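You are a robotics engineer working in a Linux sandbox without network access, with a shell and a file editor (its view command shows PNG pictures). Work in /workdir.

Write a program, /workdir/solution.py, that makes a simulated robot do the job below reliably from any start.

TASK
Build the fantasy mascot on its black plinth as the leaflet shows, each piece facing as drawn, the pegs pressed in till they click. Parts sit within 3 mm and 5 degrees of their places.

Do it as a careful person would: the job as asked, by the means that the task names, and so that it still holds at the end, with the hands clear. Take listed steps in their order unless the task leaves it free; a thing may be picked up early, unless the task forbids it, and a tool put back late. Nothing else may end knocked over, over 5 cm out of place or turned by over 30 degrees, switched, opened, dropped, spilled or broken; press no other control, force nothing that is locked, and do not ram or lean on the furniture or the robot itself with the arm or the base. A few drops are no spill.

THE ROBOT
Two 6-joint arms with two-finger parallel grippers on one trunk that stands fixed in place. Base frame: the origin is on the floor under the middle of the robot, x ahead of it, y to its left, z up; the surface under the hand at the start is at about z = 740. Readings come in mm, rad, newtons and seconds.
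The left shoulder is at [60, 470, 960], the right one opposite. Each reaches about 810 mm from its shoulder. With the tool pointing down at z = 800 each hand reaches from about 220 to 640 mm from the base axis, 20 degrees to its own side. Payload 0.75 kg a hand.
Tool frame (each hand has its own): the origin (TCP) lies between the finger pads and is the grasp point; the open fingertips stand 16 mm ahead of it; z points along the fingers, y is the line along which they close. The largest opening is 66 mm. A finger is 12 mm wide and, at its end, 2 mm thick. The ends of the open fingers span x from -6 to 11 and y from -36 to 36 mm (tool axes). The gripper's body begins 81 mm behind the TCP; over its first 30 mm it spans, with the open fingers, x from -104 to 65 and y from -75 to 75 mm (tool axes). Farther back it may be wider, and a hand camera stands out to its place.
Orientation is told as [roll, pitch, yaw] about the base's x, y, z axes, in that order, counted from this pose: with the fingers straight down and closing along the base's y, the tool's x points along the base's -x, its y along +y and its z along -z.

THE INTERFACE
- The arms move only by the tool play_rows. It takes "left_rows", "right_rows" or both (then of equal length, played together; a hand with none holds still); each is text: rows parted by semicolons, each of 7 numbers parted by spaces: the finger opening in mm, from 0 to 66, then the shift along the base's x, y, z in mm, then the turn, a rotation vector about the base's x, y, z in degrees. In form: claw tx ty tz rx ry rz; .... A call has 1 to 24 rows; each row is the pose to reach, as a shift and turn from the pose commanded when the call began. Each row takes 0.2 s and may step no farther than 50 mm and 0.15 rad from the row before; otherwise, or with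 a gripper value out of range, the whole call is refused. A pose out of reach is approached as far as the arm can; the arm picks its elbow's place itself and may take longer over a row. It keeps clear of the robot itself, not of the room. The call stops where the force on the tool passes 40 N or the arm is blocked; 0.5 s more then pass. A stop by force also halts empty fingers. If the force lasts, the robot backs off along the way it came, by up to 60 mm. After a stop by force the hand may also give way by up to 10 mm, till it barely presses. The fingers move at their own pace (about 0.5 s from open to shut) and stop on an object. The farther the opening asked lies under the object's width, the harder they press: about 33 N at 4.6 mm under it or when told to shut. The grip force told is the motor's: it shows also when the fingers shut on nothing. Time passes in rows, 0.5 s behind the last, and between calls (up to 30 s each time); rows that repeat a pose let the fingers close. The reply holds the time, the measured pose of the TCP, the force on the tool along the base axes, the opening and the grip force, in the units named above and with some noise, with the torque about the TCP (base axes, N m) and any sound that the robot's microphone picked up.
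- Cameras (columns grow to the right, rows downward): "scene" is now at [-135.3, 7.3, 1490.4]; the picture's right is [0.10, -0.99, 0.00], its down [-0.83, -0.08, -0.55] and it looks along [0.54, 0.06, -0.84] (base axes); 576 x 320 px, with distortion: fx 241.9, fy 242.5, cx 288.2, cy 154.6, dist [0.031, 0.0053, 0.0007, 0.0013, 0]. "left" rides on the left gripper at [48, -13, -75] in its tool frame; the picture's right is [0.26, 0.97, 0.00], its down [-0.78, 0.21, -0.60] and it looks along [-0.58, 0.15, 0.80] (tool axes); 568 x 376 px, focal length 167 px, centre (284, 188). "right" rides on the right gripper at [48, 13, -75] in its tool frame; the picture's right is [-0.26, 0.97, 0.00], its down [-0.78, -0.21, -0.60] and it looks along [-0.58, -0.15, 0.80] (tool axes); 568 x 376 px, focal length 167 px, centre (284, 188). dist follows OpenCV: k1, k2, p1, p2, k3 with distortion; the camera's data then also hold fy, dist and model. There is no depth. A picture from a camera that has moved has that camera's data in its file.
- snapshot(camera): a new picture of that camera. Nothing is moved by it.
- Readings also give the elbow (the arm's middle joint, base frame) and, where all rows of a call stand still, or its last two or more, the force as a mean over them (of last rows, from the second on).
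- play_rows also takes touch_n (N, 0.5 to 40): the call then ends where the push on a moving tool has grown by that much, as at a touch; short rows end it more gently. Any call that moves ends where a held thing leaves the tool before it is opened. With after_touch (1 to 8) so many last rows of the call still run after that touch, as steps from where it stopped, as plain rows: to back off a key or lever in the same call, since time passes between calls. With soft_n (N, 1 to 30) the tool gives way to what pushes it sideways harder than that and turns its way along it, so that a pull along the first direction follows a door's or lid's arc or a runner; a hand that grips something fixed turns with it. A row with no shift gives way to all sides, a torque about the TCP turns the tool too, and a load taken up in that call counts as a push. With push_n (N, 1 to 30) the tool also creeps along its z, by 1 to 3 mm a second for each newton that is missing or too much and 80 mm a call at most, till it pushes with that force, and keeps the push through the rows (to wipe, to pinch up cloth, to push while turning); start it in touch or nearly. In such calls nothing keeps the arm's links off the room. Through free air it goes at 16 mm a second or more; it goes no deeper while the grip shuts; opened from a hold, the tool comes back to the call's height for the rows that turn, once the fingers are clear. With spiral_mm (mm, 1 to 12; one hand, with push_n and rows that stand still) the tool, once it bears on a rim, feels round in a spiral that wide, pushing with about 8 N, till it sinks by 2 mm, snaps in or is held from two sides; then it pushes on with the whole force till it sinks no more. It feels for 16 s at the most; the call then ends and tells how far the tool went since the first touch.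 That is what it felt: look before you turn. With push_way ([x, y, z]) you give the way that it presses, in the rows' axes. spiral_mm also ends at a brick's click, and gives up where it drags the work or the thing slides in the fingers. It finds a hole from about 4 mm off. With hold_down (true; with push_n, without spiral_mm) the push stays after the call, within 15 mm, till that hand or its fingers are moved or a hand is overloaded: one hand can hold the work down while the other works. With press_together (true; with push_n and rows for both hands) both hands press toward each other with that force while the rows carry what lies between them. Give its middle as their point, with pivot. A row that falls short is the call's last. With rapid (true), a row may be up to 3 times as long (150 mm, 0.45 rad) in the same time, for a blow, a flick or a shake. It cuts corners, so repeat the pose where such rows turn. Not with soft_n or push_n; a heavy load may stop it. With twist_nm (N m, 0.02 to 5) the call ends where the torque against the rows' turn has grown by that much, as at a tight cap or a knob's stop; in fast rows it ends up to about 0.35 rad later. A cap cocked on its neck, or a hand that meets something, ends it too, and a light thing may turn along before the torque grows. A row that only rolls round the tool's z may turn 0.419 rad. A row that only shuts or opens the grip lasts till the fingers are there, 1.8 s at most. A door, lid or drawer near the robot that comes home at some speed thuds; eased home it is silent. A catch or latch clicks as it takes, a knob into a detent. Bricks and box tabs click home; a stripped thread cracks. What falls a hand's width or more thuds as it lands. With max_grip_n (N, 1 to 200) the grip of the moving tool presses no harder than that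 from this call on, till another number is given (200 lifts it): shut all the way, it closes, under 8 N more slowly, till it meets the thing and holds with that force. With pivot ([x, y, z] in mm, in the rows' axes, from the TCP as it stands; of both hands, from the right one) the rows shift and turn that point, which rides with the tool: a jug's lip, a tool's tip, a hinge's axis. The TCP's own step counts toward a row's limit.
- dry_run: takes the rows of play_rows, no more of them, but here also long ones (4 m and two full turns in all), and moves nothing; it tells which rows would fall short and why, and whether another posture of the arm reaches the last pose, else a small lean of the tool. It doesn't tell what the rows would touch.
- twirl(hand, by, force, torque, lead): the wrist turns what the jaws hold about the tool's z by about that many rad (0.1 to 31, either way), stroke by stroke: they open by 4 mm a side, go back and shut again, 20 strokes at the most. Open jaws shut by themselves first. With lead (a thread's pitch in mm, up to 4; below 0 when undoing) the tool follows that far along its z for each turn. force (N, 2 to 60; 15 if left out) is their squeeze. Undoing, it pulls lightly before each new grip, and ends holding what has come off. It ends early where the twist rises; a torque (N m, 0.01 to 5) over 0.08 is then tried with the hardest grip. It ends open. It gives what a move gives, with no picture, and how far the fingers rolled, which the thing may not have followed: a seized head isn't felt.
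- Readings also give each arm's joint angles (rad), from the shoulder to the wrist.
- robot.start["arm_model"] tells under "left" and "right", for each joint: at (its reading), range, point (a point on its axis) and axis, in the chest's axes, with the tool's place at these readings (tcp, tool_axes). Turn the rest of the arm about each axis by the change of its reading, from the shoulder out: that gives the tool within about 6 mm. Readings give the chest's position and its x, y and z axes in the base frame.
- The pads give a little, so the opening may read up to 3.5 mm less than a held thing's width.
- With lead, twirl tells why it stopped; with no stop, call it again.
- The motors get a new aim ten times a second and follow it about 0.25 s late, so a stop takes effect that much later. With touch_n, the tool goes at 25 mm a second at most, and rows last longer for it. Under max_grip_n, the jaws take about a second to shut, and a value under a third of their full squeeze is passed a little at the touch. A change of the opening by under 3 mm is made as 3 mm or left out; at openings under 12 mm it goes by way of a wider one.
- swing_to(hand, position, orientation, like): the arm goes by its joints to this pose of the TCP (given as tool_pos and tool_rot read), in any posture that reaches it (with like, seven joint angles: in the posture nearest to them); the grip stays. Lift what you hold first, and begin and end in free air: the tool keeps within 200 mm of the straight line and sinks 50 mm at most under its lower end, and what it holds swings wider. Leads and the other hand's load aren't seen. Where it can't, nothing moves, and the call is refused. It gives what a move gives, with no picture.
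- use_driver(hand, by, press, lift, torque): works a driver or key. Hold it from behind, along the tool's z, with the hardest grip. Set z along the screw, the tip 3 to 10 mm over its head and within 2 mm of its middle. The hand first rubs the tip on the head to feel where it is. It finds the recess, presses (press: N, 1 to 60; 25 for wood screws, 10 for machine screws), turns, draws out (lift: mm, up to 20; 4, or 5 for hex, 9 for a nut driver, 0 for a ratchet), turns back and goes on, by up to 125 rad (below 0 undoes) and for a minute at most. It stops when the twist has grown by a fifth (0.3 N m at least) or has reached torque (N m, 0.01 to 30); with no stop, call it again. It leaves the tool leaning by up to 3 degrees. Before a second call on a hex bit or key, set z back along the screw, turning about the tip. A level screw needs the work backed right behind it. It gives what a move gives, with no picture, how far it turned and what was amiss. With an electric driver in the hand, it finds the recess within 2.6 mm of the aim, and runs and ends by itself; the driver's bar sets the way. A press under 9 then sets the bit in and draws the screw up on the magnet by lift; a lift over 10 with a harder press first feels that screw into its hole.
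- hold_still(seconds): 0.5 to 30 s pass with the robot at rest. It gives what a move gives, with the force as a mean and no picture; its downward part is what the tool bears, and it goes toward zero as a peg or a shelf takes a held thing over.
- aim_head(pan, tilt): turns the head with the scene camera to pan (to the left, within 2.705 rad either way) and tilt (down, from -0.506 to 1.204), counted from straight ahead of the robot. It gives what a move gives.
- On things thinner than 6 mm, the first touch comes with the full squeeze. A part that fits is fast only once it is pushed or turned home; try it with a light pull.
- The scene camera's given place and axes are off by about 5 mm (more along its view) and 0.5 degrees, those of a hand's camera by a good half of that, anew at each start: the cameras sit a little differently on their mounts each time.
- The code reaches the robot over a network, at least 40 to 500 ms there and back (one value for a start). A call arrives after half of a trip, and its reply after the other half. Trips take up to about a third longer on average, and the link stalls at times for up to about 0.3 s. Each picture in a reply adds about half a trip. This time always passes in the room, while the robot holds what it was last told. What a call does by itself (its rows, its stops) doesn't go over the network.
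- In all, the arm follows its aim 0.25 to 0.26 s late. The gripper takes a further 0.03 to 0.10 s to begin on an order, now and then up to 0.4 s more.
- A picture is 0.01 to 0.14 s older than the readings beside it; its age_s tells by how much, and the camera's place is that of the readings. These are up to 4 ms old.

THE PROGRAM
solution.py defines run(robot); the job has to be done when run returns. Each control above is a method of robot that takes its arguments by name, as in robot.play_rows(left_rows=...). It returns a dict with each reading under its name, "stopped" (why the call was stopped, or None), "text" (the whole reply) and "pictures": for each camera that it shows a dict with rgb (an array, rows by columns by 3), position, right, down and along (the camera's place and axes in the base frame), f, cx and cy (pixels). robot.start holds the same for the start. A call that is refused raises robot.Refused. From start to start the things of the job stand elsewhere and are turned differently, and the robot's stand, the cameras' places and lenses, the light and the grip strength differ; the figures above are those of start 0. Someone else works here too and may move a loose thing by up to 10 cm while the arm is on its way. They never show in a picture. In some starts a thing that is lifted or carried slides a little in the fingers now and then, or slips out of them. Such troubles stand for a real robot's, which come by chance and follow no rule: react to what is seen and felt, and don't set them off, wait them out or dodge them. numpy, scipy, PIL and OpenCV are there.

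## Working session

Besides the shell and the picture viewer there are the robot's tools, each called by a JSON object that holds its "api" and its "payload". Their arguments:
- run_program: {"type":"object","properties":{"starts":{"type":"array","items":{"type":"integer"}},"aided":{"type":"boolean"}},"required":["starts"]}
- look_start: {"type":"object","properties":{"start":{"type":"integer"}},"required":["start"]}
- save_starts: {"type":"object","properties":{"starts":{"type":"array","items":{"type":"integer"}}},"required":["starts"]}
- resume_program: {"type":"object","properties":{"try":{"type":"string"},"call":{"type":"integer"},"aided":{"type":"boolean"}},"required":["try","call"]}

Start 0 reads:
t: 0.0
left_tool_pos: [275.0, 87.5, 1052.8]
left_tool_rot: [0.014, 0.007, -0.006]
left_ft_force: [-0.1, -0.1, 0.2]
left_moment: [-0.01, -0.04, 0.04]
left_opening: 66.1
left_grasp_force: 0.0
left_joint angles: [1.059, 0.291, 0.0, 1.206, 0.0, 1.662, 1.054]
left_elbow: [129.8, 344.8, 1230.1]
right_tool_pos: [319.1, -150.5, 1037.1]
right_tool_rot: [-0.014, 0.011, 0.003]
right_ft_force: [0.1, 0.3, 1.1]
right_moment: [0.06, 0.0, 0.0]
right_opening: 66.1
right_grasp_force: 0.1
right_joint angles: [0.89, 0.188, 0.0, 1.405, 0.0, 1.566, 0.885]
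right_elbow: [132.0, -381.2, 1242.8]
chest position: [-0.0, -0.1, 959.9]
chest axes: [[1.0, -0.0002, 0.0], [0.0002, 1.0, 0.0], [0.0, 0.0, 1.0]]
head pan, tilt: [0.101, 0.991]
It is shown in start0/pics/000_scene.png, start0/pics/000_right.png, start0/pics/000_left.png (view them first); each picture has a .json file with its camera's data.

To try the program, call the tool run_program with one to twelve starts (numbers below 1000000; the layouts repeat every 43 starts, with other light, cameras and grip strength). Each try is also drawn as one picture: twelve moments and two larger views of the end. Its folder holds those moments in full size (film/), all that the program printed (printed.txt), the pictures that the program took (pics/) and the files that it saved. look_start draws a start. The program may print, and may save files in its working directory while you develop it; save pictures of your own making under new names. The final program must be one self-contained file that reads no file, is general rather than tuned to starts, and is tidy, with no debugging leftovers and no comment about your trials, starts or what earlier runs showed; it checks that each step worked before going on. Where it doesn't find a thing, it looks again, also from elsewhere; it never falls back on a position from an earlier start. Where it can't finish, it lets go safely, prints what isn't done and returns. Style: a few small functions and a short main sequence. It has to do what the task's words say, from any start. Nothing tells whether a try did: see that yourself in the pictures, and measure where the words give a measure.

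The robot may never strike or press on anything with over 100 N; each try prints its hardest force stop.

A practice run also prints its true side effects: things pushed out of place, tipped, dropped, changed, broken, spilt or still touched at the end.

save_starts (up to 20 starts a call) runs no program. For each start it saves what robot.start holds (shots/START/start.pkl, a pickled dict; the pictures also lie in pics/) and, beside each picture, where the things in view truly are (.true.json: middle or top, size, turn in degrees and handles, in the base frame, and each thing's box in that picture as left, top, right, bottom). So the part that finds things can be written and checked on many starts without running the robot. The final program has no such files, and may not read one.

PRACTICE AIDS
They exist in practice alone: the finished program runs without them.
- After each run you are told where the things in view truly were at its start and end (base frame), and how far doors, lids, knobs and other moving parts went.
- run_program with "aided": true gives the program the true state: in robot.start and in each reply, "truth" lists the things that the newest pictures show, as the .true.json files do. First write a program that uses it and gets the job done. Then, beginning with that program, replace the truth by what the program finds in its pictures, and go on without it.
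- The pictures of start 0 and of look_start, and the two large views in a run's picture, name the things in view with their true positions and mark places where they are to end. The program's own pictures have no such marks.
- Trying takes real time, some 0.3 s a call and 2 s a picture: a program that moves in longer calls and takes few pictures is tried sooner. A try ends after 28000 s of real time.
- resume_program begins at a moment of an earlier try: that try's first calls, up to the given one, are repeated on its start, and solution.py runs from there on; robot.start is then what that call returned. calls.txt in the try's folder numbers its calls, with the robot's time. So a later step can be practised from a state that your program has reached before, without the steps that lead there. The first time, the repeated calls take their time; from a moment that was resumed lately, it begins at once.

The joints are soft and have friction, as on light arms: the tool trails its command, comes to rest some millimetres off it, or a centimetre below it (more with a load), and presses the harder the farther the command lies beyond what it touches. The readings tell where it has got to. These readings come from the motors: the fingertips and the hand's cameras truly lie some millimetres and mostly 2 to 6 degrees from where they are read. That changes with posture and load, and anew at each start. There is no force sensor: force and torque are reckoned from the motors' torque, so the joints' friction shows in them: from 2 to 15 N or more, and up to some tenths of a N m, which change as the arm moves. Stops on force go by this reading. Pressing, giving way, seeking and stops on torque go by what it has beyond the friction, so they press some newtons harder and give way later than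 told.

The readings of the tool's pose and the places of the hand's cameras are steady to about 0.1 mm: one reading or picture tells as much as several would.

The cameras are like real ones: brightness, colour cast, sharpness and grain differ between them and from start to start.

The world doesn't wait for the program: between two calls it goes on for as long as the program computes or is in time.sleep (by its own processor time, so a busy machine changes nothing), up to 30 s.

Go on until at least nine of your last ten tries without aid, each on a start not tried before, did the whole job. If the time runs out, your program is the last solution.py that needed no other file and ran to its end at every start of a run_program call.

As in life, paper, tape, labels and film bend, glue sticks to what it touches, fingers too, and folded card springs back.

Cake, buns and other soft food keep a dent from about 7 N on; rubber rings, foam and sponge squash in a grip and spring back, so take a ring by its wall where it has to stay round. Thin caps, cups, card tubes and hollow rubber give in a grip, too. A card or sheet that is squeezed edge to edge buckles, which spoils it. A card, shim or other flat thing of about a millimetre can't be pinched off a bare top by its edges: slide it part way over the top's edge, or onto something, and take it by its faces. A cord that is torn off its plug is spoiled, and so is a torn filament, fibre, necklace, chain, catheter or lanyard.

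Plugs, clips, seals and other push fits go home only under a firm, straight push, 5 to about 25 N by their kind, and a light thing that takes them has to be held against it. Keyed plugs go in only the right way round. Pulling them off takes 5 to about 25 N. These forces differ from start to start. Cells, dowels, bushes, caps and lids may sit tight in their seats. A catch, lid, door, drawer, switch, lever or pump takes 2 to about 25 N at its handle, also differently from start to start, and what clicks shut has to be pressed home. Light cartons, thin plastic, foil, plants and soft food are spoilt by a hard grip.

```bash
cd /workdir; ls -laR . | head -50; for f in start0/pics/*.json; do echo $f; cat $f; echo; done; nproc; free -g; python3 -c "import cv2, numpy, scipy; print(cv2.__version__, numpy.__version__, scipy.__version__)"
```

```text
.:
total 16
drwxr-xr-x  4 agent agent 4096 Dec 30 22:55 .
drwxr-xr-x 22 root  root  4096 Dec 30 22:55 ..
drwxr-xr-x  2 agent agent 4096 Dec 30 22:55 pics
drwxr-xr-x  3 agent agent 4096 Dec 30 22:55 start0

./pics:
total 8
drwxr-xr-x 2 agent agent 4096 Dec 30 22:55 .
drwxr-xr-x 4 agent agent 4096 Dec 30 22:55 ..

./start0:
total 12
drwxr-xr-x 3 agent agent 4096 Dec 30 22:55 .
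drwxr-xr-x 4 agent agent 4096 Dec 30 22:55 ..
drwxr-xr-x 2 agent agent 4096 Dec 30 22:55 pics

./start0/pics:
total 936
drwxr-xr-x 2 agent agent   4096 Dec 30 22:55 .
drwxr-xr-x 3 agent agent   4096 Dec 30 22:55 ..
-rw-r--r-- 1 agent agent    193 Jan  1  1970 000_left.json
-rw-r--r-- 1 agent agent 330302 Jan  1  1970 000_left.png
-rw-r--r-- 1 agent agent    199 Jan  1  1970 000_right.json
-rw-r--r-- 1 agent agent 345839 Jan  1  1970 000_right.png
-rw-r--r-- 1 agent agent    271 Jan  1  1970 000_scene.json
-rw-r--r-- 1 agent agent 256992 Jan  1  1970 000_scene.png
start0/pics/000_left.json
{"position": [227.2, 73.8, 1127.8], "right": [-0.2505, 0.968, 0.015], "down": [0.7807, 0.1928, 0.5945], "along": [0.5726, 0.1606, -0.8039], "f": 167.1, "cx": 284.0, "cy": 188.0, "age_s": 0.093}
start0/pics/000_right.json
{"position": [271.2, -136.5, 1111.9], "right": [0.2537, 0.9671, -0.0159], "down": [0.7814, -0.1953, 0.5927], "along": [0.5701, -0.1628, -0.8053], "f": 167.1, "cx": 284.0, "cy": 188.0, "age_s": 0.099}
start0/pics/000_scene.json
{"position": [-135.3, 7.3, 1490.4], "right": [0.1008, -0.9949, 0.0], "down": [-0.8329, -0.0844, -0.5469], "along": [0.5441, 0.0551, -0.8372], "f": 241.9, "cx": 288.2, "cy": 154.6, "fy": 242.5, "dist": [0.031, 0.0053, 0.0007, 0.0013, 0], "model": "radial", "age_s": 0.096}
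2
               total        used        free      shared  buff/cache   available
Mem:               3           0           3           0           0           3
Swap:              0           0           0
4.12.0 2.3.5 1.16.1
```

View /workdir/start0/pics/000_scene.png

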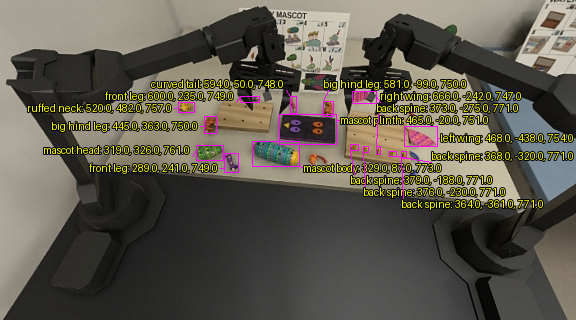

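View /workdir/start0/pics/000_right.png

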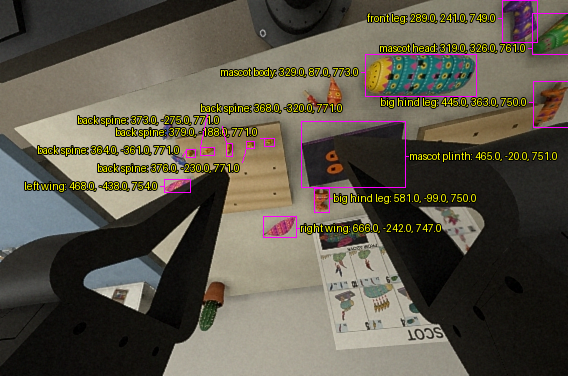

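View /workdir/start0/pics/000_left.png

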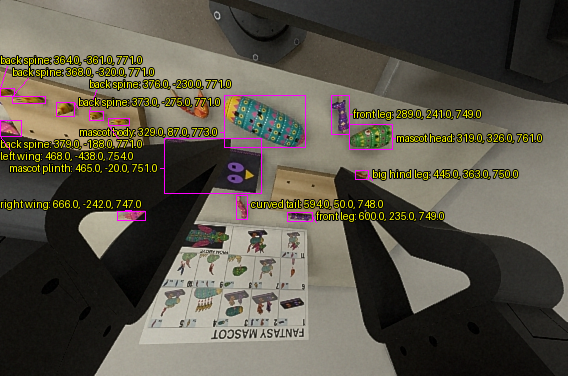

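{"api": "save_starts", "payload": {"starts": [0,1,2,3,4,5,6,7,8,9,10,11,12,13,14,15,16,17,18,19]}}

```text
shots/0: start.pkl, pics/000_scene.true.json, pics/000_right.true.json, pics/000_left.true.json
shots/1: start.pkl, pics/000_scene.true.json, pics/000_right.true.json, pics/000_left.true.json
shots/2: start.pkl, pics/000_scene.true.json, pics/000_right.true.json, pics/000_left.true.json
shots/3: start.pkl, pics/000_scene.true.json, pics/000_right.true.json, pics/000_left.true.json
shots/4: start.pkl, pics/000_scene.true.json, pics/000_right.true.json, pics/000_left.true.json
shots/5: start.pkl, pics/000_scene.true.json, pics/000_right.true.json, pics/000_left.true.json
shots/6: start.pkl, pics/000_scene.true.json, pics/000_right.true.json, pics/000_left.true.json
shots/7: start.pkl, pics/000_scene.true.json, pics/000_right.true.json, pics/000_left.true.json
shots/8: start.pkl, pics/000_scene.true.json, pics/000_right.true.json, pics/000_left.true.json
shots/9: start.pkl, pics/000_scene.true.json, pics/000_right.true.json, pics/000_left.true.json
shots/10: start.pkl, pics/000_scene.true.json, pics/000_right.true.json, pics/000_left.true.json
shots/11: start.pkl, pics/000_scene.true.json, pics/000_right.true.json, pics/000_left.true.json
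shots/12: start.pkl, pics/000_scene.true.json, pics/000_right.true.json, pics/000_left.true.json
shots/13: start.pkl, pics/000_scene.true.json, pics/000_right.true.json, pics/000_left.true.json
shots/14: start.pkl, pics/000_scene.true.json, pics/000_right.true.json, pics/000_left.true.json
shots/15: start.pkl, pics/000_scene.true.json, pics/000_right.true.json, pics/000_left.true.json
shots/16: start.pkl, pics/000_scene.true.json, pics/000_right.true.json, pics/000_left.true.json
shots/17: start.pkl, pics/000_scene.true.json, pics/000_right.true.json, pics/000_left.true.json
shots/18: start.pkl, pics/000_scene.true.json, pics/000_right.true.json, pics/000_left.true.json
shots/19: start.pkl, pics/000_scene.true.json, pics/000_right.true.json, pics/000_left.true.json
```

{"api": "look_start", "payload": {"start": 1}}

```text
t: 0.0
left_tool_pos: [335.4, 109.1, 1015.9]
left_tool_rot: [0.014, 0.011, -0.005]
left_ft_force: [0.0, -0.5, -0.3]
left_moment: [0.03, 0.01, -0.02]
left_opening: 66.1
left_grasp_force: 0.0
left_joint angles: [0.918, 0.344, 0.0, 1.25, 0.002, 1.566, 0.913]
left_elbow: [155.9, 345.1, 1222.0]
right_tool_pos: [332.6, -117.6, 1028.7]
right_tool_rot: [-0.014, 0.01, 0.003]
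right_ft_force: [-0.9, 0.3, 0.0]
right_moment: [0.0, 0.0, 0.0]
right_opening: 66.1
right_grasp_force: 0.0
right_joint angles: [0.913, 0.312, 0.0, 1.253, 0.0, 1.592, 0.908]
right_elbow: [151.0, -351.9, 1227.1]
chest position: [-0.0, -0.1, 960.2]
chest axes: [[1.0, -0.0002, 0.0], [0.0002, 1.0, 0.0], [0.0, 0.0, 1.0]]
head pan, tilt: [0.342, 0.771]
pictures: runs/002_start1/pics/000_scene.png, runs/002_start1/pics/000_right.png, runs/002_start1/pics/000_left.png
```

```bash
cd /workdir; ls -R shots/0 runs; cat shots/0/pics/000_scene.true.json; echo; python3 -c "
import pickle
d=pickle.load(open('shots/0/start.pkl','rb'))
for k,v in d.items():
    if k=='pictures':
        for c,p in v.items(): print(c,{a:(b if a!='rgb' else b.shape) for a,b in p.items()})
    else: print(k,':',v)
"
```

```text
runs:
002_start1

runs/002_start1:
pics

runs/002_start1/pics:
000_left.json
000_left.png
000_right.json
000_right.png
000_scene.json
000_scene.png

shots/0:
pics
start.pkl

shots/0/pics:
000_left.json
000_left.png
000_left.true.json
000_right.json
000_right.png
000_right.true.json
000_scene.json
000_scene.png
000_scene.true.json
{"time_s": 0.0, "things": [{"name": "mascot plinth", "centre": [465.0, -20.0, 751.0], "size": [210.0, 110.0, 22.0], "yaw": -90.0, "tilt": 0, "foot_top_z": [740.0, 762.0], "box": [279, 114, 336, 144]}, {"name": "mascot body", "centre": [329.0, 87.0, 773.0], "size": [170.0, 58.0, 66.0], "yaw": 78.0, "tilt": 0, "foot_top_z": [740.0, 806.0], "box": [252, 141, 299, 166]}, {"name": "front leg", "centre": [600.0, 235.0, 749.0], "size": [32.0, 18.0, 82.0], "yaw": -2.0, "tilt": 90, "foot_top_z": [738.0, 760.0], "box": [240, 96, 259, 102]}, {"name": "front leg", "centre": [289.0, 241.0, 749.0], "size": [32.0, 18.0, 82.0], "yaw": 121.0, "tilt": 90, "foot_top_z": [738.0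, 760.0], "box": [224, 153, 238, 172]}, {"name": "big hind leg", "centre": [445.0, 363.0, 750.0], "size": [43.0, 20.0, 82.0], "yaw": 91.0, "tilt": 89, "foot_top_z": [737.0, 762.0], "box": [204, 116, 216, 133]}, {"name": "big hind leg", "centre": [581.0, -99.0, 750.0], "size": [43.0, 20.0, 82.0], "yaw": -99.0, "tilt": 89, "foot_top_z": [737.0, 762.0], "box": [323, 101, 333, 116]}, {"name": "back spine", "centre": [379.0, -188.0, 771.0], "size": [18.0, 9.0, 44.0], "yaw": -95.0, "tilt": 1, "foot_top_z": [749.0, 793.0], "box": [350, 144, 358, 150]}, {"name": "back spine", "centre": [376.0, -230.0, 771.0], "size": [18.0, 9.0, 44.0], "yaw": 85.0, "tilt": 1, "foot_top_z": [749.0, 793.0], "box": [363, 146, 368, 152]}, {"name": "back spine", "centre": [373.0, -275.0, 771.0], "size": [18.0, 9.0, 44.0], "yaw": -5.0, "tilt": 1, "foot_top_z": [749.0, 793.0], "box": [376, 146, 380, 154]}, {"name": "back spine", "centre": [368.0, -320.0, 771.0], "size": [18.0, 9.0, 44.0], "yaw": -95.0, "tilt": 1, "foot_top_z": [749.0, 793.0], "box": [389, 151, 396, 156]}, {"name": "back spine", "centre": [364.0, -361.0, 771.0], "size": [18.0, 9.0, 44.0], "yaw": 85.0, "tilt": 1, "foot_top_z": [749.0, 793.0], "box": [401, 151, 406, 158]}, {"name": "ruffed neck", "centre": [520.0, 482.0, 757.0], "size": [38.0, 42.0, 68.0], "yaw": 104.0, "tilt": 59, "foot_top_z": [723.0, 791.0], "box": [178, 102, 194, 112]}, {"name": "curved tail", "centre": [594.0, 50.0, 748.0], "size": [38.0, 18.0, 92.0], "yaw": 87.0, "tilt": 93, "foot_top_z": [734.0, 763.0], "box": [290, 96, 296, 113]}, {"name": "left wing", "centre": [468.0, -438.0, 754.0], "size": [75.0, 41.0, 111.0], "yaw": -52.0, "tilt": 89, "foot_top_z": [727.0, 781.0], "box": [404, 126, 437, 146]}, {"name": "right wing", "centre": [666.0, -242.0, 747.0], "size": [75.0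, 41.0, 111.0], "yaw": 178.0, "tilt": 112, "foot_top_z": [706.0, 788.0], "box": [352, 91, 376, 103]}, {"name": "mascot head", "centre": [319.0, 326.0, 761.0], "size": [87.0, 50.0, 43.0], "yaw": 117.0, "tilt": 0, "foot_top_z": [740.0, 783.0], "box": [196, 145, 223, 160]}]}
stopped : None
text : t: 0.0
left_tool_pos: [275.0, 87.5, 1052.8]
left_tool_rot: [0.014, 0.007, -0.006]
left_ft_force: [-0.1, -0.1, 0.2]
left_moment: [-0.01, -0.04, 0.04]
left_opening: 66.1
left_grasp_force: 0.0
left_joint angles: [1.059, 0.291, 0.0, 1.206, 0.0, 1.662, 1.054]
left_elbow: [129.8, 344.8, 1230.1]
right_tool_pos: [319.1, -150.5, 1037.1]
right_tool_rot: [-0.014, 0.011, 0.003]
right_ft_force: [0.1, 0.3, 1.1]
right_moment: [0.06, 0.0, 0.0]
right_opening: 66.1
right_grasp_force: 0.1
right_joint angles: [0.89, 0.188, 0.0, 1.405, 0.0, 1.566, 0.885]
right_elbow: [132.0, -381.2, 1242.8]
chest position: [-0.0, -0.1, 959.9]
chest axes: [[1.0, -0.0002, 0.0], [0.0002, 1.0, 0.0], [0.0, 0.0, 1.0]]
head pan, tilt: [0.101, 0.991]
t : 0.0
left_tool_pos : [275.0, 87.5, 1052.8]
left_tool_rot : [0.014, 0.007, -0.006]
left_ft_force : [-0.1, -0.1, 0.2]
left_moment : [-0.01, -0.04, 0.04]
left_opening : 66.1
left_grasp_force : 0.0
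left_joint angles : [1.059, 0.291, 0.0, 1.206, 0.0, 1.662, 1.054]
left_elbow : [129.8, 344.8, 1230.1]
right_tool_pos : [319.1, -150.5, 1037.1]
right_tool_rot : [-0.014, 0.011, 0.003]
right_ft_force : [0.1, 0.3, 1.1]
right_moment : [0.06, 0.0, 0.0]
right_opening : 66.1
right_grasp_force : 0.1
right_joint angles : [0.89, 0.188, 0.0, 1.405, 0.0, 1.566, 0.885]
right_elbow : [132.0, -381.2, 1242.8]
chest position : [-0.0, -0.1, 959.9]
chest axes : [[1.0, -0.0002, 0.0], [0.0002, 1.0, 0.0], [0.0, 0.0, 1.0]]
head pan, tilt : [0.101, 0.991]
scene {'position': array([-135.3,    7.3, 1490.4]), 'right': array([ 0.1008, -0.9949,  0.    ]), 'down': array([-0.8329, -0.0844, -0.5469]), 'along': array([ 0.5441,  0.0551, -0.8372]), 'f': 241.9, 'cx': 288.2, 'cy': 154.6, 'fy': 242.5, 'dist': array([0.031 , 0.0053, 0.0007, 0.0013, 0.    ]), 'model': 'radial', 'age_s': 0.096, 'rgb': (320, 576, 3)}
right {'position': array([ 271.2, -136.5, 1111.9]), 'right': array([ 0.2537,  0.9671, -0.0159]), 'down': array([ 0.7814, -0.1953,  0.5927]), 'along': array([ 0.5701, -0.1628, -0.8053]), 'f': 167.1, 'cx': 284.0, 'cy': 188.0, 'age_s': 0.099, 'rgb': (376, 568, 3)}
left {'position': array([ 227.2,   73.8, 1127.8]), 'right': array([-0.2505,  0.968 ,  0.015 ]), 'down': array([0.7807, 0.1928, 0.5945]), 'along': array([ 0.5726,  0.1606, -0.8039]), 'f': 167.1, 'cx': 284.0, 'cy': 188.0, 'age_s': 0.093, 'rgb': (376, 568, 3)}
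arm_model : {'left': {'at': [1.05872, 0.29077, 0.0, 1.20602, 0.00017, 1.66173, 1.05348], 'range': [[-3.05433, 3.05433], [-1.81514, 1.22173], [0.0, 0.0], [0.03491, 3.10669], [-3.05433, 3.05433], [-1.8326, 2.19911], [-3.05433, 3.05433]], 'point': [[60.0, 470.0, -48.0], [60.0, 470.0, 0.0], [60.0, 470.0, 0.0], [130.1, 345.3, 270.3], [227.9, 171.4, 285.1], [276.7, 84.5, 292.5], [275.8, 86.0, 187.8]], 'axis': [[0.0, 0.0, -1.0], [0.8717, 0.4901, 0.0], [0.0, 0.0, 0.0], [0.8717, 0.4901, 0.0], [-0.4887, 0.8693, -0.0739], [0.8717, 0.49, -0.0002], [0.0086, -0.0147, 0.9999]], 'slides': [False, False, False, False, False, False, False], 'tcp': [275.1, 87.4, 92.8], 'tool_axes': [[-1.0, 0.0043, 0.0078], [0.0045, 0.9999, 0.0147], [-0.0078, 0.0147, -0.9999]]}, 'right': {'at': [0.88942, 0.18919, 0.0, 1.40429, 0.0, 1.56504, 0.88541], 'range': [[-3.05433, 3.05433], [-1.81514, 1.22173], [0.0, 0.0], [0.03491, 3.10669], [-3.05433, 3.05433], [-1.8326, 2.19911], [-3.05433, 3.05433]], 'point': [[60.0, -470.0, -48.1], [60.0, -470.0, 0.0], [60.0, -470.0, 0.0], [132.4, -380.7, 283.4], [258.3, -225.5, 278.9], [321.3, -147.8, 276.6], [320.2, -149.2, 171.9]], 'axis': [[0.0, 0.0, 1.0], [-0.7767, 0.6299, 0.0], [0.0, 0.0, 0.0], [-0.7767, 0.6299, 0.0], [0.6298, 0.7765, -0.0227], [-0.7767, 0.6299, 0.0], [-0.0107, -0.0132, -0.9999]], 'slides': [False, False, False, False, False, False, False], 'tcp': [319.3, -150.4, 76.9], 'tool_axes': [[-0.9999, -0.0032, 0.0099], [-0.0033, 0.9999, -0.0132], [-0.0099, -0.0132, -0.9999]]}}
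```

View /workdir/runs/002_start1/pics/000_scene.png

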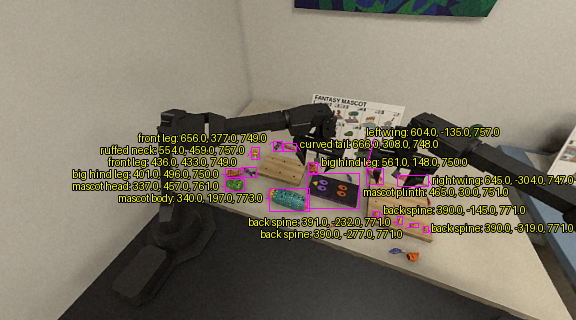

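```bash
cd /workdir; mkdir -p v; cat > up.py <<'E'
import sys,cv2
f=sys.argv[1]; s=float(sys.argv[2]); o=sys.argv[3]
im=cv2.imread(f)
if len(sys.argv)>4:
    x0,y0,x1,y1=map(int,sys.argv[4:8]); im=im[y0:y1,x0:x1]
cv2.imwrite(o,cv2.resize(im,None,fx=s,fy=s,interpolation=cv2.INTER_CUBIC))
E
python3 up.py shots/0/pics/000_scene.png 5 v/a.png 160 0 460 200; python3 up.py shots/0/pics/000_left.png 4 v/b.png 100 60 420 360
python3 - <<'E'
import json,glob
for s in range(20):
    th={}
    for c in ['scene','left','right']:
        for t in json.load(open(f'shots/{s}/pics/000_{c}.true.json'))['things']:
            th[(t['name'],tuple(t['centre']))]=t
    print('---',s)
    for t in th.values(): 
        if s<5 or t['name'] in('mascot plinth',): print('  ',t['name'],t['centre'],t['size'],t['yaw'],t['tilt'],t['foot_top_z'],{k:v for k,v in t.items() if k not in('name','centre','size','yaw','tilt','foot_top_z','box')})
    from collections import Counter
    print(dict(Counter(t['name'] for t in th.values())))
E
```

```text
--- 0
   mascot plinth [465.0, -20.0, 751.0] [210.0, 110.0, 22.0] -90.0 0 [740.0, 762.0] {}
   mascot body [329.0, 87.0, 773.0] [170.0, 58.0, 66.0] 78.0 0 [740.0, 806.0] {}
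   front leg [600.0, 235.0, 749.0] [32.0, 18.0, 82.0] -2.0 90 [738.0, 760.0] {}
   front leg [289.0, 241.0, 749.0] [32.0, 18.0, 82.0] 121.0 90 [738.0, 760.0] {}
   big hind leg [445.0, 363.0, 750.0] [43.0, 20.0, 82.0] 91.0 89 [737.0, 762.0] {}
   big hind leg [581.0, -99.0, 750.0] [43.0, 20.0, 82.0] -99.0 89 [737.0, 762.0] {}
   back spine [379.0, -188.0, 771.0] [18.0, 9.0, 44.0] -95.0 1 [749.0, 793.0] {}
   back spine [376.0, -230.0, 771.0] [18.0, 9.0, 44.0] 85.0 1 [749.0, 793.0] {}
   back spine [373.0, -275.0, 771.0] [18.0, 9.0, 44.0] -5.0 1 [749.0, 793.0] {}
   back spine [368.0, -320.0, 771.0] [18.0, 9.0, 44.0] -95.0 1 [749.0, 793.0] {}
   back spine [364.0, -361.0, 771.0] [18.0, 9.0, 44.0] 85.0 1 [749.0, 793.0] {}
   ruffed neck [520.0, 482.0, 757.0] [38.0, 42.0, 68.0] 104.0 59 [723.0, 791.0] {}
   curved tail [594.0, 50.0, 748.0] [38.0, 18.0, 92.0] 87.0 93 [734.0, 763.0] {}
   left wing [468.0, -438.0, 754.0] [75.0, 41.0, 111.0] -52.0 89 [727.0, 781.0] {}
   right wing [666.0, -242.0, 747.0] [75.0, 41.0, 111.0] 178.0 112 [706.0, 788.0] {}
   mascot head [319.0, 326.0, 761.0] [87.0, 50.0, 43.0] 117.0 0 [740.0, 783.0] {}
{'mascot plinth': 1, 'mascot body': 1, 'front leg': 2, 'big hind leg': 2, 'back spine': 5, 'ruffed neck': 1, 'curved tail': 1, 'left wing': 1, 'right wing': 1, 'mascot head': 1}
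--- 1
   mascot plinth [465.0, 30.0, 751.0] [210.0, 110.0, 22.0] -90.0 0 [740.0, 762.0] {}
   mascot body [340.0, 197.0, 773.0] [170.0, 58.0, 66.0] -91.0 0 [740.0, 806.0] {}
   front leg [656.0, 377.0, 749.0] [32.0, 18.0, 82.0] -98.0 90 [738.0, 760.0] {}
   front leg [436.0, 433.0, 749.0] [32.0, 18.0, 82.0] 158.0 90 [738.0, 760.0] {}
   big hind leg [561.0, 148.0, 750.0] [43.0, 20.0, 82.0] -73.0 89 [737.0, 762.0] {}
   big hind leg [401.0, 496.0, 750.0] [43.0, 20.0, 82.0] -152.0 89 [737.0, 762.0] {}
   back spine [390.0, -145.0, 771.0] [18.0, 9.0, 44.0] -90.0 1 [749.0, 793.0] {}
   back spine [390.0, -187.0, 771.0] [18.0, 9.0, 44.0] 90.0 1 [749.0, 793.0] {}
   back spine [391.0, -232.0, 771.0] [18.0, 9.0, 44.0] 0.0 1 [749.0, 793.0] {}
   back spine [390.0, -277.0, 771.0] [18.0, 9.0, 44.0] -90.0 1 [749.0, 793.0] {}
   back spine [390.0, -319.0, 771.0] [18.0, 9.0, 44.0] 90.0 1 [749.0, 793.0] {}
   ruffed neck [554.0, 459.0, 757.0] [38.0, 42.0, 68.0] -152.0 59 [723.0, 791.0] {}
   curved tail [666.0, 308.0, 748.0] [38.0, 18.0, 92.0] 146.0 93 [734.0, 763.0] {}
   left wing [604.0, -135.0, 757.0] [75.0, 41.0, 111.0] 90.0 94 [726.0, 787.0] {}
   right wing [645.0, -304.0, 747.0] [75.0, 41.0, 111.0] 151.0 112 [706.0, 788.0] {}
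   mascot head [337.0, 457.0, 761.0] [87.0, 50.0, 43.0] -87.0 0 [740.0, 783.0] {}
{'mascot plinth': 1, 'mascot body': 1, 'front leg': 2, 'big hind leg': 2, 'back spine': 5, 'ruffed neck': 1, 'curved tail': 1, 'left wing': 1, 'right wing': 1, 'mascot head': 1}
--- 2
   mascot plinth [412.0, -34.0, 751.0] [210.0, 110.0, 22.0] -90.0 0 [740.0, 762.0] {}
   mascot body [296.0, 195.0, 773.0] [170.0, 58.0, 66.0] -94.0 0 [740.0, 806.0] {}
   front leg [548.0, 127.0, 749.0] [32.0, 18.0, 82.0] -72.0 90 [738.0, 760.0] {}
   front leg [292.0, 31.0, 749.0] [32.0, 18.0, 82.0] 63.0 90 [738.0, 760.0] {}
   big hind leg [540.0, 52.0, 750.0] [43.0, 20.0, 82.0] -66.0 89 [737.0, 762.0] {}
   big hind leg [561.0, -25.0, 750.0] [43.0, 20.0, 82.0] 73.0 89 [737.0, 762.0] {}
   back spine [318.0, -193.0, 771.0] [18.0, 9.0, 44.0] -102.0 1 [749.0, 793.0] {}
   back spine [309.0, -233.0, 771.0] [18.0, 9.0, 44.0] 78.0 1 [749.0, 793.0] {}
   back spine [301.0, -278.0, 771.0] [18.0, 9.0, 44.0] -12.0 1 [749.0, 793.0] {}
   back spine [291.0, -322.0, 771.0] [18.0, 9.0, 44.0] -102.0 1 [749.0, 793.0] {}
   back spine [282.0, -362.0, 771.0] [18.0, 9.0, 44.0] 78.0 1 [749.0, 793.0] {}
   ruffed neck [614.0, 309.0, 757.0] [38.0, 42.0, 68.0] -31.0 59 [723.0, 791.0] {}
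   curved tail [508.0, 420.0, 748.0] [38.0, 18.0, 92.0] 66.0 93 [734.0, 763.0] {}
   left wing [343.0, -426.0, 744.0] [75.0, 41.0, 111.0] 64.0 75 [706.0, 781.0] {}
   right wing [544.0, -116.0, 747.0] [75.0, 41.0, 111.0] 178.0 112 [706.0, 788.0] {}
   mascot head [272.0, 330.0, 761.0] [87.0, 50.0, 43.0] 5.0 0 [740.0, 783.0] {}
{'mascot plinth': 1, 'mascot body': 1, 'front leg': 2, 'big hind leg': 2, 'back spine': 5, 'ruffed neck': 1, 'curved tail': 1, 'left wing': 1, 'right wing': 1, 'mascot head': 1}
--- 3
   mascot plinth [415.0, 80.0, 751.0] [210.0, 110.0, 22.0] -90.0 0 [740.0, 762.0] {}
   mascot body [310.0, 296.0, 773.0] [170.0, 58.0, 66.0] -88.0 0 [740.0, 806.0] {}
   front leg [534.0, 184.0, 749.0] [32.0, 18.0, 82.0] -172.0 90 [738.0, 760.0] {}
   front leg [500.0, 519.0, 749.0] [32.0, 18.0, 82.0] -80.0 90 [738.0, 760.0] {}
   big hind leg [597.0, 383.0, 750.0] [43.0, 20.0, 82.0] -67.0 89 [737.0, 762.0] {}
   big hind leg [343.0, 408.0, 750.0] [43.0, 20.0, 82.0] 139.0 89 [737.0, 762.0] {}
   back spine [340.0, -95.0, 771.0] [18.0, 9.0, 44.0] -90.0 1 [749.0, 793.0] {}
   back spine [340.0, -137.0, 771.0] [18.0, 9.0, 44.0] 90.0 1 [749.0, 793.0] {}
   back spine [341.0, -182.0, 771.0] [18.0, 9.0, 44.0] 0.0 1 [749.0, 793.0] {}
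   back spine [340.0, -227.0, 771.0] [18.0, 9.0, 44.0] -90.0 1 [749.0, 793.0] {}
   back spine [340.0, -269.0, 771.0] [18.0, 9.0, 44.0] 90.0 1 [749.0, 793.0] {}
   ruffed neck [560.0, 245.0, 757.0] [38.0, 42.0, 68.0] 95.0 59 [723.0, 791.0] {}
   curved tail [542.0, 492.0, 748.0] [38.0, 18.0, 92.0] -86.0 93 [734.0, 763.0] {}
   left wing [641.0, -206.0, 744.0] [75.0, 41.0, 111.0] -129.0 75 [706.0, 781.0] {}
   right wing [533.0, 102.0, 747.0] [75.0, 41.0, 111.0] 14.0 112 [706.0, 788.0] {}
   mascot head [290.0, 449.0, 761.0] [87.0, 50.0, 43.0] -65.0 0 [740.0, 783.0] {}
{'mascot plinth': 1, 'mascot body': 1, 'front leg': 2, 'big hind leg': 2, 'back spine': 5, 'ruffed neck': 1, 'curved tail': 1, 'left wing': 1, 'right wing': 1, 'mascot head': 1}
--- 4
   mascot plinth [415.0, -70.0, 751.0] [210.0, 110.0, 22.0] -90.0 0 [740.0, 762.0] {}
   mascot body [310.0, 144.0, 773.0] [170.0, 58.0, 66.0] -82.0 0 [740.0, 806.0] {}
   front leg [321.0, 13.0, 749.0] [32.0, 18.0, 82.0] -38.0 90 [738.0, 760.0] {}
   front leg [551.0, 231.0, 749.0] [32.0, 18.0, 82.0] 172.0 90 [738.0, 760.0] {}
   big hind leg [548.0, 123.0, 750.0] [43.0, 20.0, 82.0] 0.0 89 [737.0, 762.0] {}
   big hind leg [236.0, -83.0, 750.0] [43.0, 20.0, 82.0] -101.0 89 [737.0, 762.0] {}
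   back spine [340.0, -245.0, 771.0] [18.0, 9.0, 44.0] -90.0 1 [749.0, 793.0] {}
   back spine [340.0, -287.0, 771.0] [18.0, 9.0, 44.0] 90.0 1 [749.0, 793.0] {}
   back spine [341.0, -332.0, 771.0] [18.0, 9.0, 44.0] 0.0 1 [749.0, 793.0] {}
   back spine [340.0, -377.0, 771.0] [18.0, 9.0, 44.0] -90.0 1 [749.0, 793.0] {}
   back spine [340.0, -419.0, 771.0] [18.0, 9.0, 44.0] 90.0 1 [749.0, 793.0] {}
   ruffed neck [543.0, 60.0, 757.0] [38.0, 42.0, 68.0] -176.0 59 [723.0, 791.0] {}
   curved tail [433.0, 314.0, 748.0] [38.0, 18.0, 92.0] -119.0 93 [734.0, 763.0] {}
   left wing [503.0, -513.0, 744.0] [75.0, 41.0, 111.0] -6.0 75 [706.0, 781.0] {}
   right wing [269.0, -165.0, 747.0] [75.0, 41.0, 111.0] -24.0 112 [706.0, 788.0] {}
   mascot head [302.0, 348.0, 761.0] [87.0, 50.0, 43.0] 180.0 0 [740.0, 783.0] {}
{'mascot plinth': 1, 'mascot body': 1, 'front leg': 2, 'big hind leg': 2, 'back spine': 5, 'ruffed neck': 1, 'curved tail': 1, 'left wing': 1, 'right wing': 1, 'mascot head': 1}
--- 5
   mascot plinth [487.0, -5.0, 751.0] [210.0, 110.0, 22.0] 45.0 0 [740.0, 762.0] {}
{'mascot plinth': 1, 'mascot body': 1, 'front leg': 2, 'big hind leg': 2, 'back spine': 5, 'ruffed neck': 1, 'curved tail': 1, 'left wing': 1, 'right wing': 1, 'mascot head': 1}
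--- 6
   mascot plinth [465.0, -70.0, 751.0] [210.0, 110.0, 22.0] -90.0 0 [740.0, 762.0] {}
{'mascot plinth': 1, 'mascot body': 1, 'front leg': 2, 'big hind leg': 2, 'back spine': 5, 'ruffed neck': 1, 'curved tail': 1, 'left wing': 1, 'right wing': 1, 'mascot head': 1}
--- 7
   mascot plinth [515.0, 37.0, 751.0] [210.0, 110.0, 22.0] 31.0 0 [740.0, 762.0] {}
{'mascot plinth': 1, 'mascot body': 1, 'front leg': 2, 'big hind leg': 2, 'back spine': 2, 'ruffed neck': 1, 'curved tail': 1, 'left wing': 1, 'right wing': 1, 'mascot head': 1, 'tail flame': 1, 'left horn': 1, 'left ear': 1}
--- 8
   mascot plinth [375.0, -85.0, 751.0] [210.0, 110.0, 22.0] -90.0 0 [740.0, 762.0] {}
{'mascot plinth': 1, 'mascot body': 1, 'front leg': 2, 'big hind leg': 2, 'back spine': 5, 'ruffed neck': 1, 'curved tail': 1, 'left wing': 1, 'right wing': 1, 'mascot head': 1}
--- 9
   mascot plinth [380.0, -14.0, 751.0] [210.0, 110.0, 22.0] 8.0 0 [740.0, 762.0] {}
{'mascot plinth': 1, 'mascot body': 1, 'front leg': 2, 'big hind leg': 2, 'back spine': 5, 'ruffed neck': 1, 'curved tail': 1, 'left wing': 1, 'right wing': 1, 'mascot head': 1}
--- 10
   mascot plinth [415.0, -120.0, 751.0] [210.0, 110.0, 22.0] -90.0 0 [740.0, 762.0] {}
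{'mascot plinth': 1, 'mascot body': 1, 'front leg': 2, 'big hind leg': 2, 'back spine': 5, 'ruffed neck': 1, 'curved tail': 1, 'left wing': 1, 'right wing': 1, 'mascot head': 1}
--- 11
   mascot plinth [450.0, 31.0, 751.0] [210.0, 110.0, 22.0] -90.0 0 [740.0, 762.0] {}
{'mascot plinth': 1, 'mascot body': 1, 'front leg': 2, 'big hind leg': 2, 'back spine': 5, 'ruffed neck': 1, 'curved tail': 1, 'left wing': 1, 'right wing': 1, 'mascot head': 1}
--- 12
   mascot plinth [515.0, -20.0, 751.0] [210.0, 110.0, 22.0] -90.0 0 [740.0, 762.0] {}
{'mascot plinth': 1, 'mascot body': 1, 'front leg': 2, 'big hind leg': 2, 'back spine': 5, 'ruffed neck': 1, 'curved tail': 1, 'left wing': 1, 'right wing': 1, 'mascot head': 1}
--- 13
   mascot plinth [426.0, -21.0, 751.0] [210.0, 110.0, 22.0] -90.0 0 [740.0, 762.0] {}
{'mascot plinth': 1, 'mascot body': 1, 'front leg': 2, 'big hind leg': 2, 'back spine': 5, 'ruffed neck': 1, 'curved tail': 1, 'left wing': 1, 'right wing': 1, 'mascot head': 1}
--- 14
   mascot plinth [451.0, -47.0, 751.0] [210.0, 110.0, 22.0] 11.0 0 [740.0, 762.0] {}
{'mascot plinth': 1, 'mascot body': 1, 'front leg': 2, 'big hind leg': 2, 'back spine': 5, 'ruffed neck': 1, 'curved tail': 1, 'left wing': 1, 'right wing': 1, 'mascot head': 1}
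--- 15
   mascot plinth [465.0, 30.0, 751.0] [210.0, 110.0, 22.0] -90.0 0 [740.0, 762.0] {}
{'mascot plinth': 1, 'mascot body': 1, 'front leg': 2, 'big hind leg': 2, 'back spine': 3, 'ruffed neck': 1, 'curved tail': 1, 'left wing': 1, 'right wing': 1, 'mascot head': 1, 'tail flame': 1, 'left horn': 1}
--- 16
   mascot plinth [465.0, 30.0, 751.0] [210.0, 110.0, 22.0] -90.0 0 [740.0, 762.0] {}
{'mascot plinth': 1, 'mascot body': 1, 'front leg': 2, 'big hind leg': 2, 'back spine': 5, 'ruffed neck': 1, 'curved tail': 1, 'left wing': 1, 'right wing': 1, 'mascot head': 1}
--- 17
   mascot plinth [454.0, 61.0, 751.0] [210.0, 110.0, 22.0] -86.0 0 [740.0, 762.0] {}
{'mascot plinth': 1, 'mascot body': 1, 'front leg': 2, 'big hind leg': 2, 'back spine': 5, 'ruffed neck': 1, 'curved tail': 1, 'left wing': 1, 'right wing': 1, 'mascot head': 1}
--- 18
   mascot plinth [522.0, 33.0, 751.0] [210.0, 110.0, 22.0] -87.0 0 [740.0, 762.0] {}
{'mascot plinth': 1, 'mascot body': 1, 'front leg': 2, 'big hind leg': 2, 'back spine': 5, 'ruffed neck': 1, 'curved tail': 1, 'left wing': 1, 'right wing': 1, 'mascot head': 1}
--- 19
   mascot plinth [452.0, 11.0, 751.0] [210.0, 110.0, 22.0] -3.0 0 [740.0, 762.0] {}
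{'mascot plinth': 1, 'mascot body': 1, 'front leg': 2, 'big hind leg': 2, 'back spine': 5, 'ruffed neck': 1, 'curved tail': 1, 'left wing': 1, 'right wing': 1, 'mascot head': 1}
```

View /workdir/v/a.png

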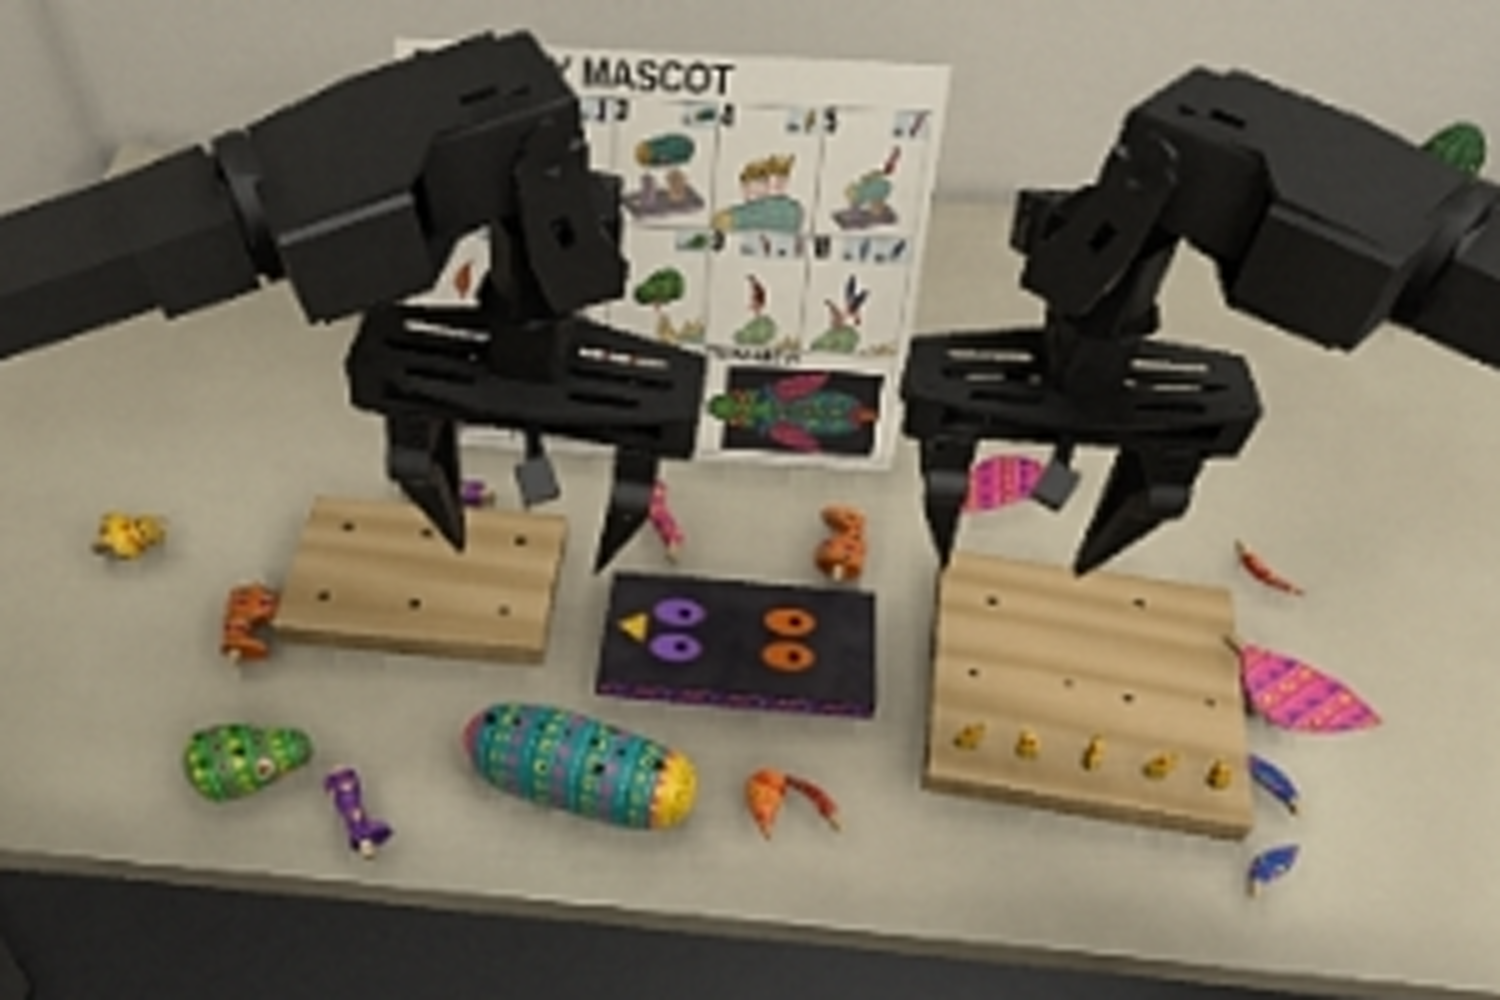

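View /workdir/v/b.png

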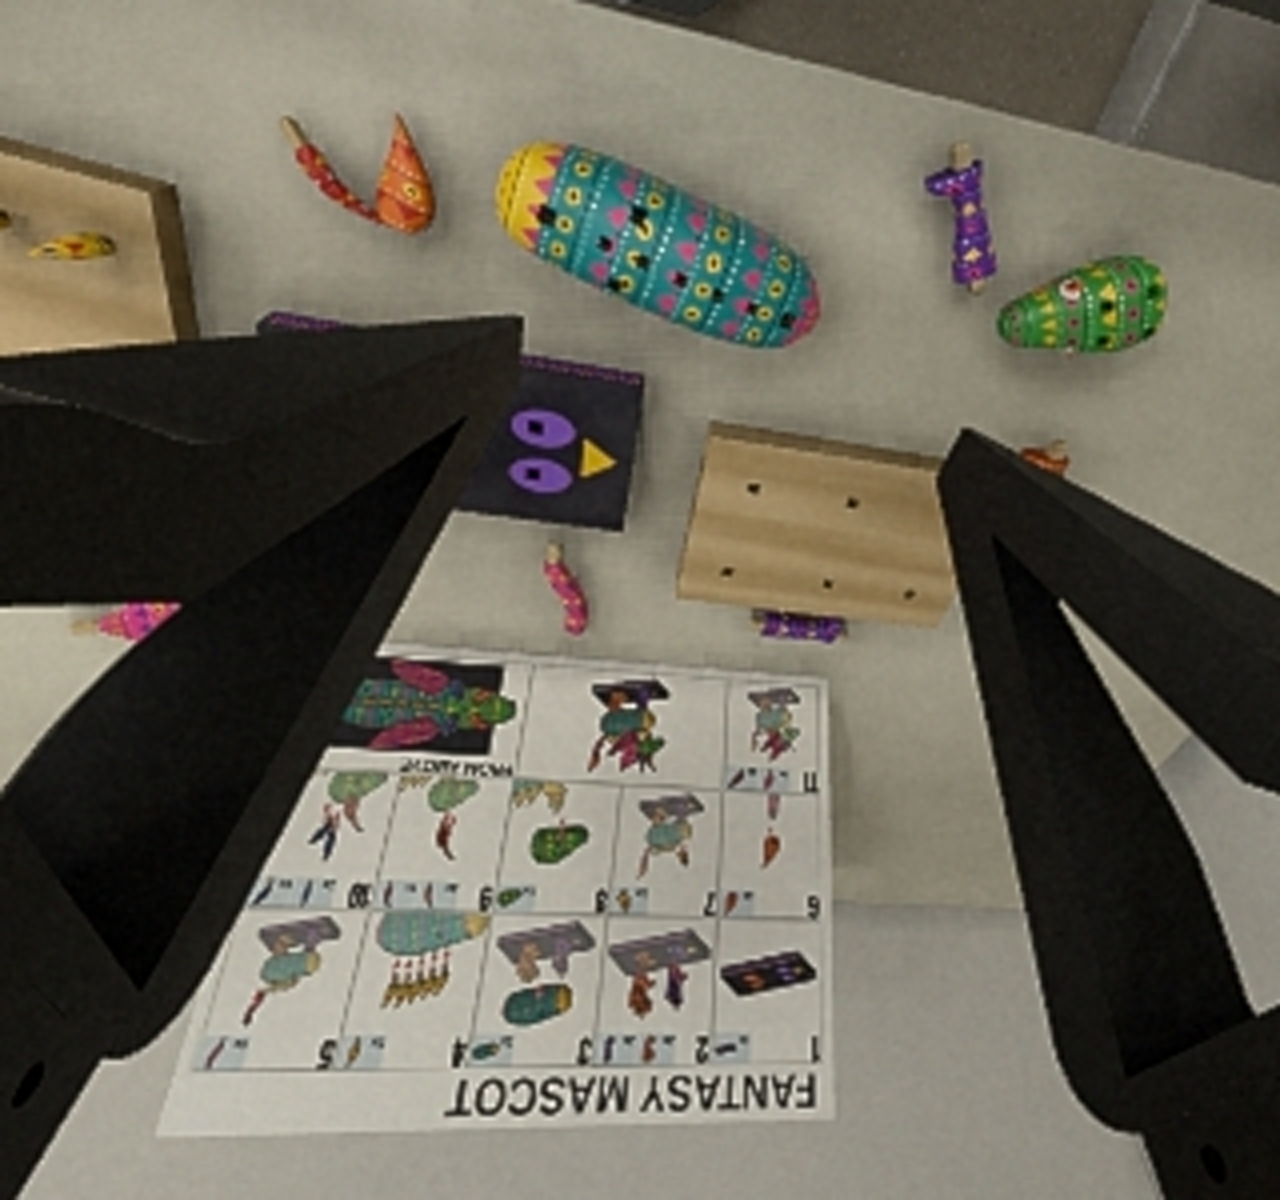

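{"api": "save_starts", "payload": {"starts": [20,21,22,23,24,25,26,27,28,29,30,31,32,33,34,35,36,37,38,39]}}

```text
shots/20: start.pkl, pics/000_scene.true.json, pics/000_right.true.json, pics/000_left.true.json
shots/21: start.pkl, pics/000_scene.true.json, pics/000_right.true.json, pics/000_left.true.json
shots/22: start.pkl, pics/000_scene.true.json, pics/000_right.true.json, pics/000_left.true.json
shots/23: start.pkl, pics/000_scene.true.json, pics/000_right.true.json, pics/000_left.true.json
shots/24: start.pkl, pics/000_scene.true.json, pics/000_right.true.json, pics/000_left.true.json
shots/25: start.pkl, pics/000_scene.true.json, pics/000_right.true.json, pics/000_left.true.json
shots/26: start.pkl, pics/000_scene.true.json, pics/000_right.true.json, pics/000_left.true.json
shots/27: start.pkl, pics/000_scene.true.json, pics/000_right.true.json, pics/000_left.true.json
shots/28: start.pkl, pics/000_scene.true.json, pics/000_right.true.json, pics/000_left.true.json
shots/29: start.pkl, pics/000_scene.true.json, pics/000_right.true.json, pics/000_left.true.json
shots/30: start.pkl, pics/000_scene.true.json, pics/000_right.true.json, pics/000_left.true.json
shots/31: start.pkl, pics/000_scene.true.json, pics/000_right.true.json, pics/000_left.true.json
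shots/32: start.pkl, pics/000_scene.true.json, pics/000_right.true.json, pics/000_left.true.json
shots/33: start.pkl, pics/000_scene.true.json, pics/000_right.true.json, pics/000_left.true.json
shots/34: start.pkl, pics/000_scene.true.json, pics/000_right.true.json, pics/000_left.true.json
shots/35: start.pkl, pics/000_scene.true.json, pics/000_right.true.json, pics/000_left.true.json
shots/36: start.pkl, pics/000_scene.true.json, pics/000_right.true.json, pics/000_left.true.json
shots/37: start.pkl, pics/000_scene.true.json, pics/000_right.true.json, pics/000_left.true.json
shots/38: start.pkl, pics/000_scene.true.json, pics/000_right.true.json, pics/000_left.true.json
shots/39: start.pkl, pics/000_scene.true.json, pics/000_right.true.json, pics/000_left.true.json
```

{"api": "save_starts", "payload": {"starts": [40,41,42,43,44]}}

```text
shots/40: start.pkl, pics/000_scene.true.json, pics/000_right.true.json, pics/000_left.true.json
shots/41: start.pkl, pics/000_scene.true.json, pics/000_right.true.json, pics/000_left.true.json
shots/42: start.pkl, pics/000_scene.true.json, pics/000_right.true.json, pics/000_left.true.json
shots/43: start.pkl, pics/000_scene.true.json, pics/000_right.true.json, pics/000_left.true.json
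shots/44: start.pkl, pics/000_scene.true.json, pics/000_right.true.json, pics/000_left.true.json
```

```bash
cd /workdir; python3 - <<'E'
import cv2,numpy as np
ims=[]
for s in [2,5,7,9,14,15,17,19,3]:
    im=cv2.imread(f'shots/{s}/pics/000_scene.png'); cv2.putText(im,str(s),(5,20),0,0.7,(0,0,255),2); ims.append(im)
cv2.imwrite('v/a.png',np.vstack([np.hstack(ims[i:i+3]) for i in (0,3,6)]))
E
```

```text
(no output)
```

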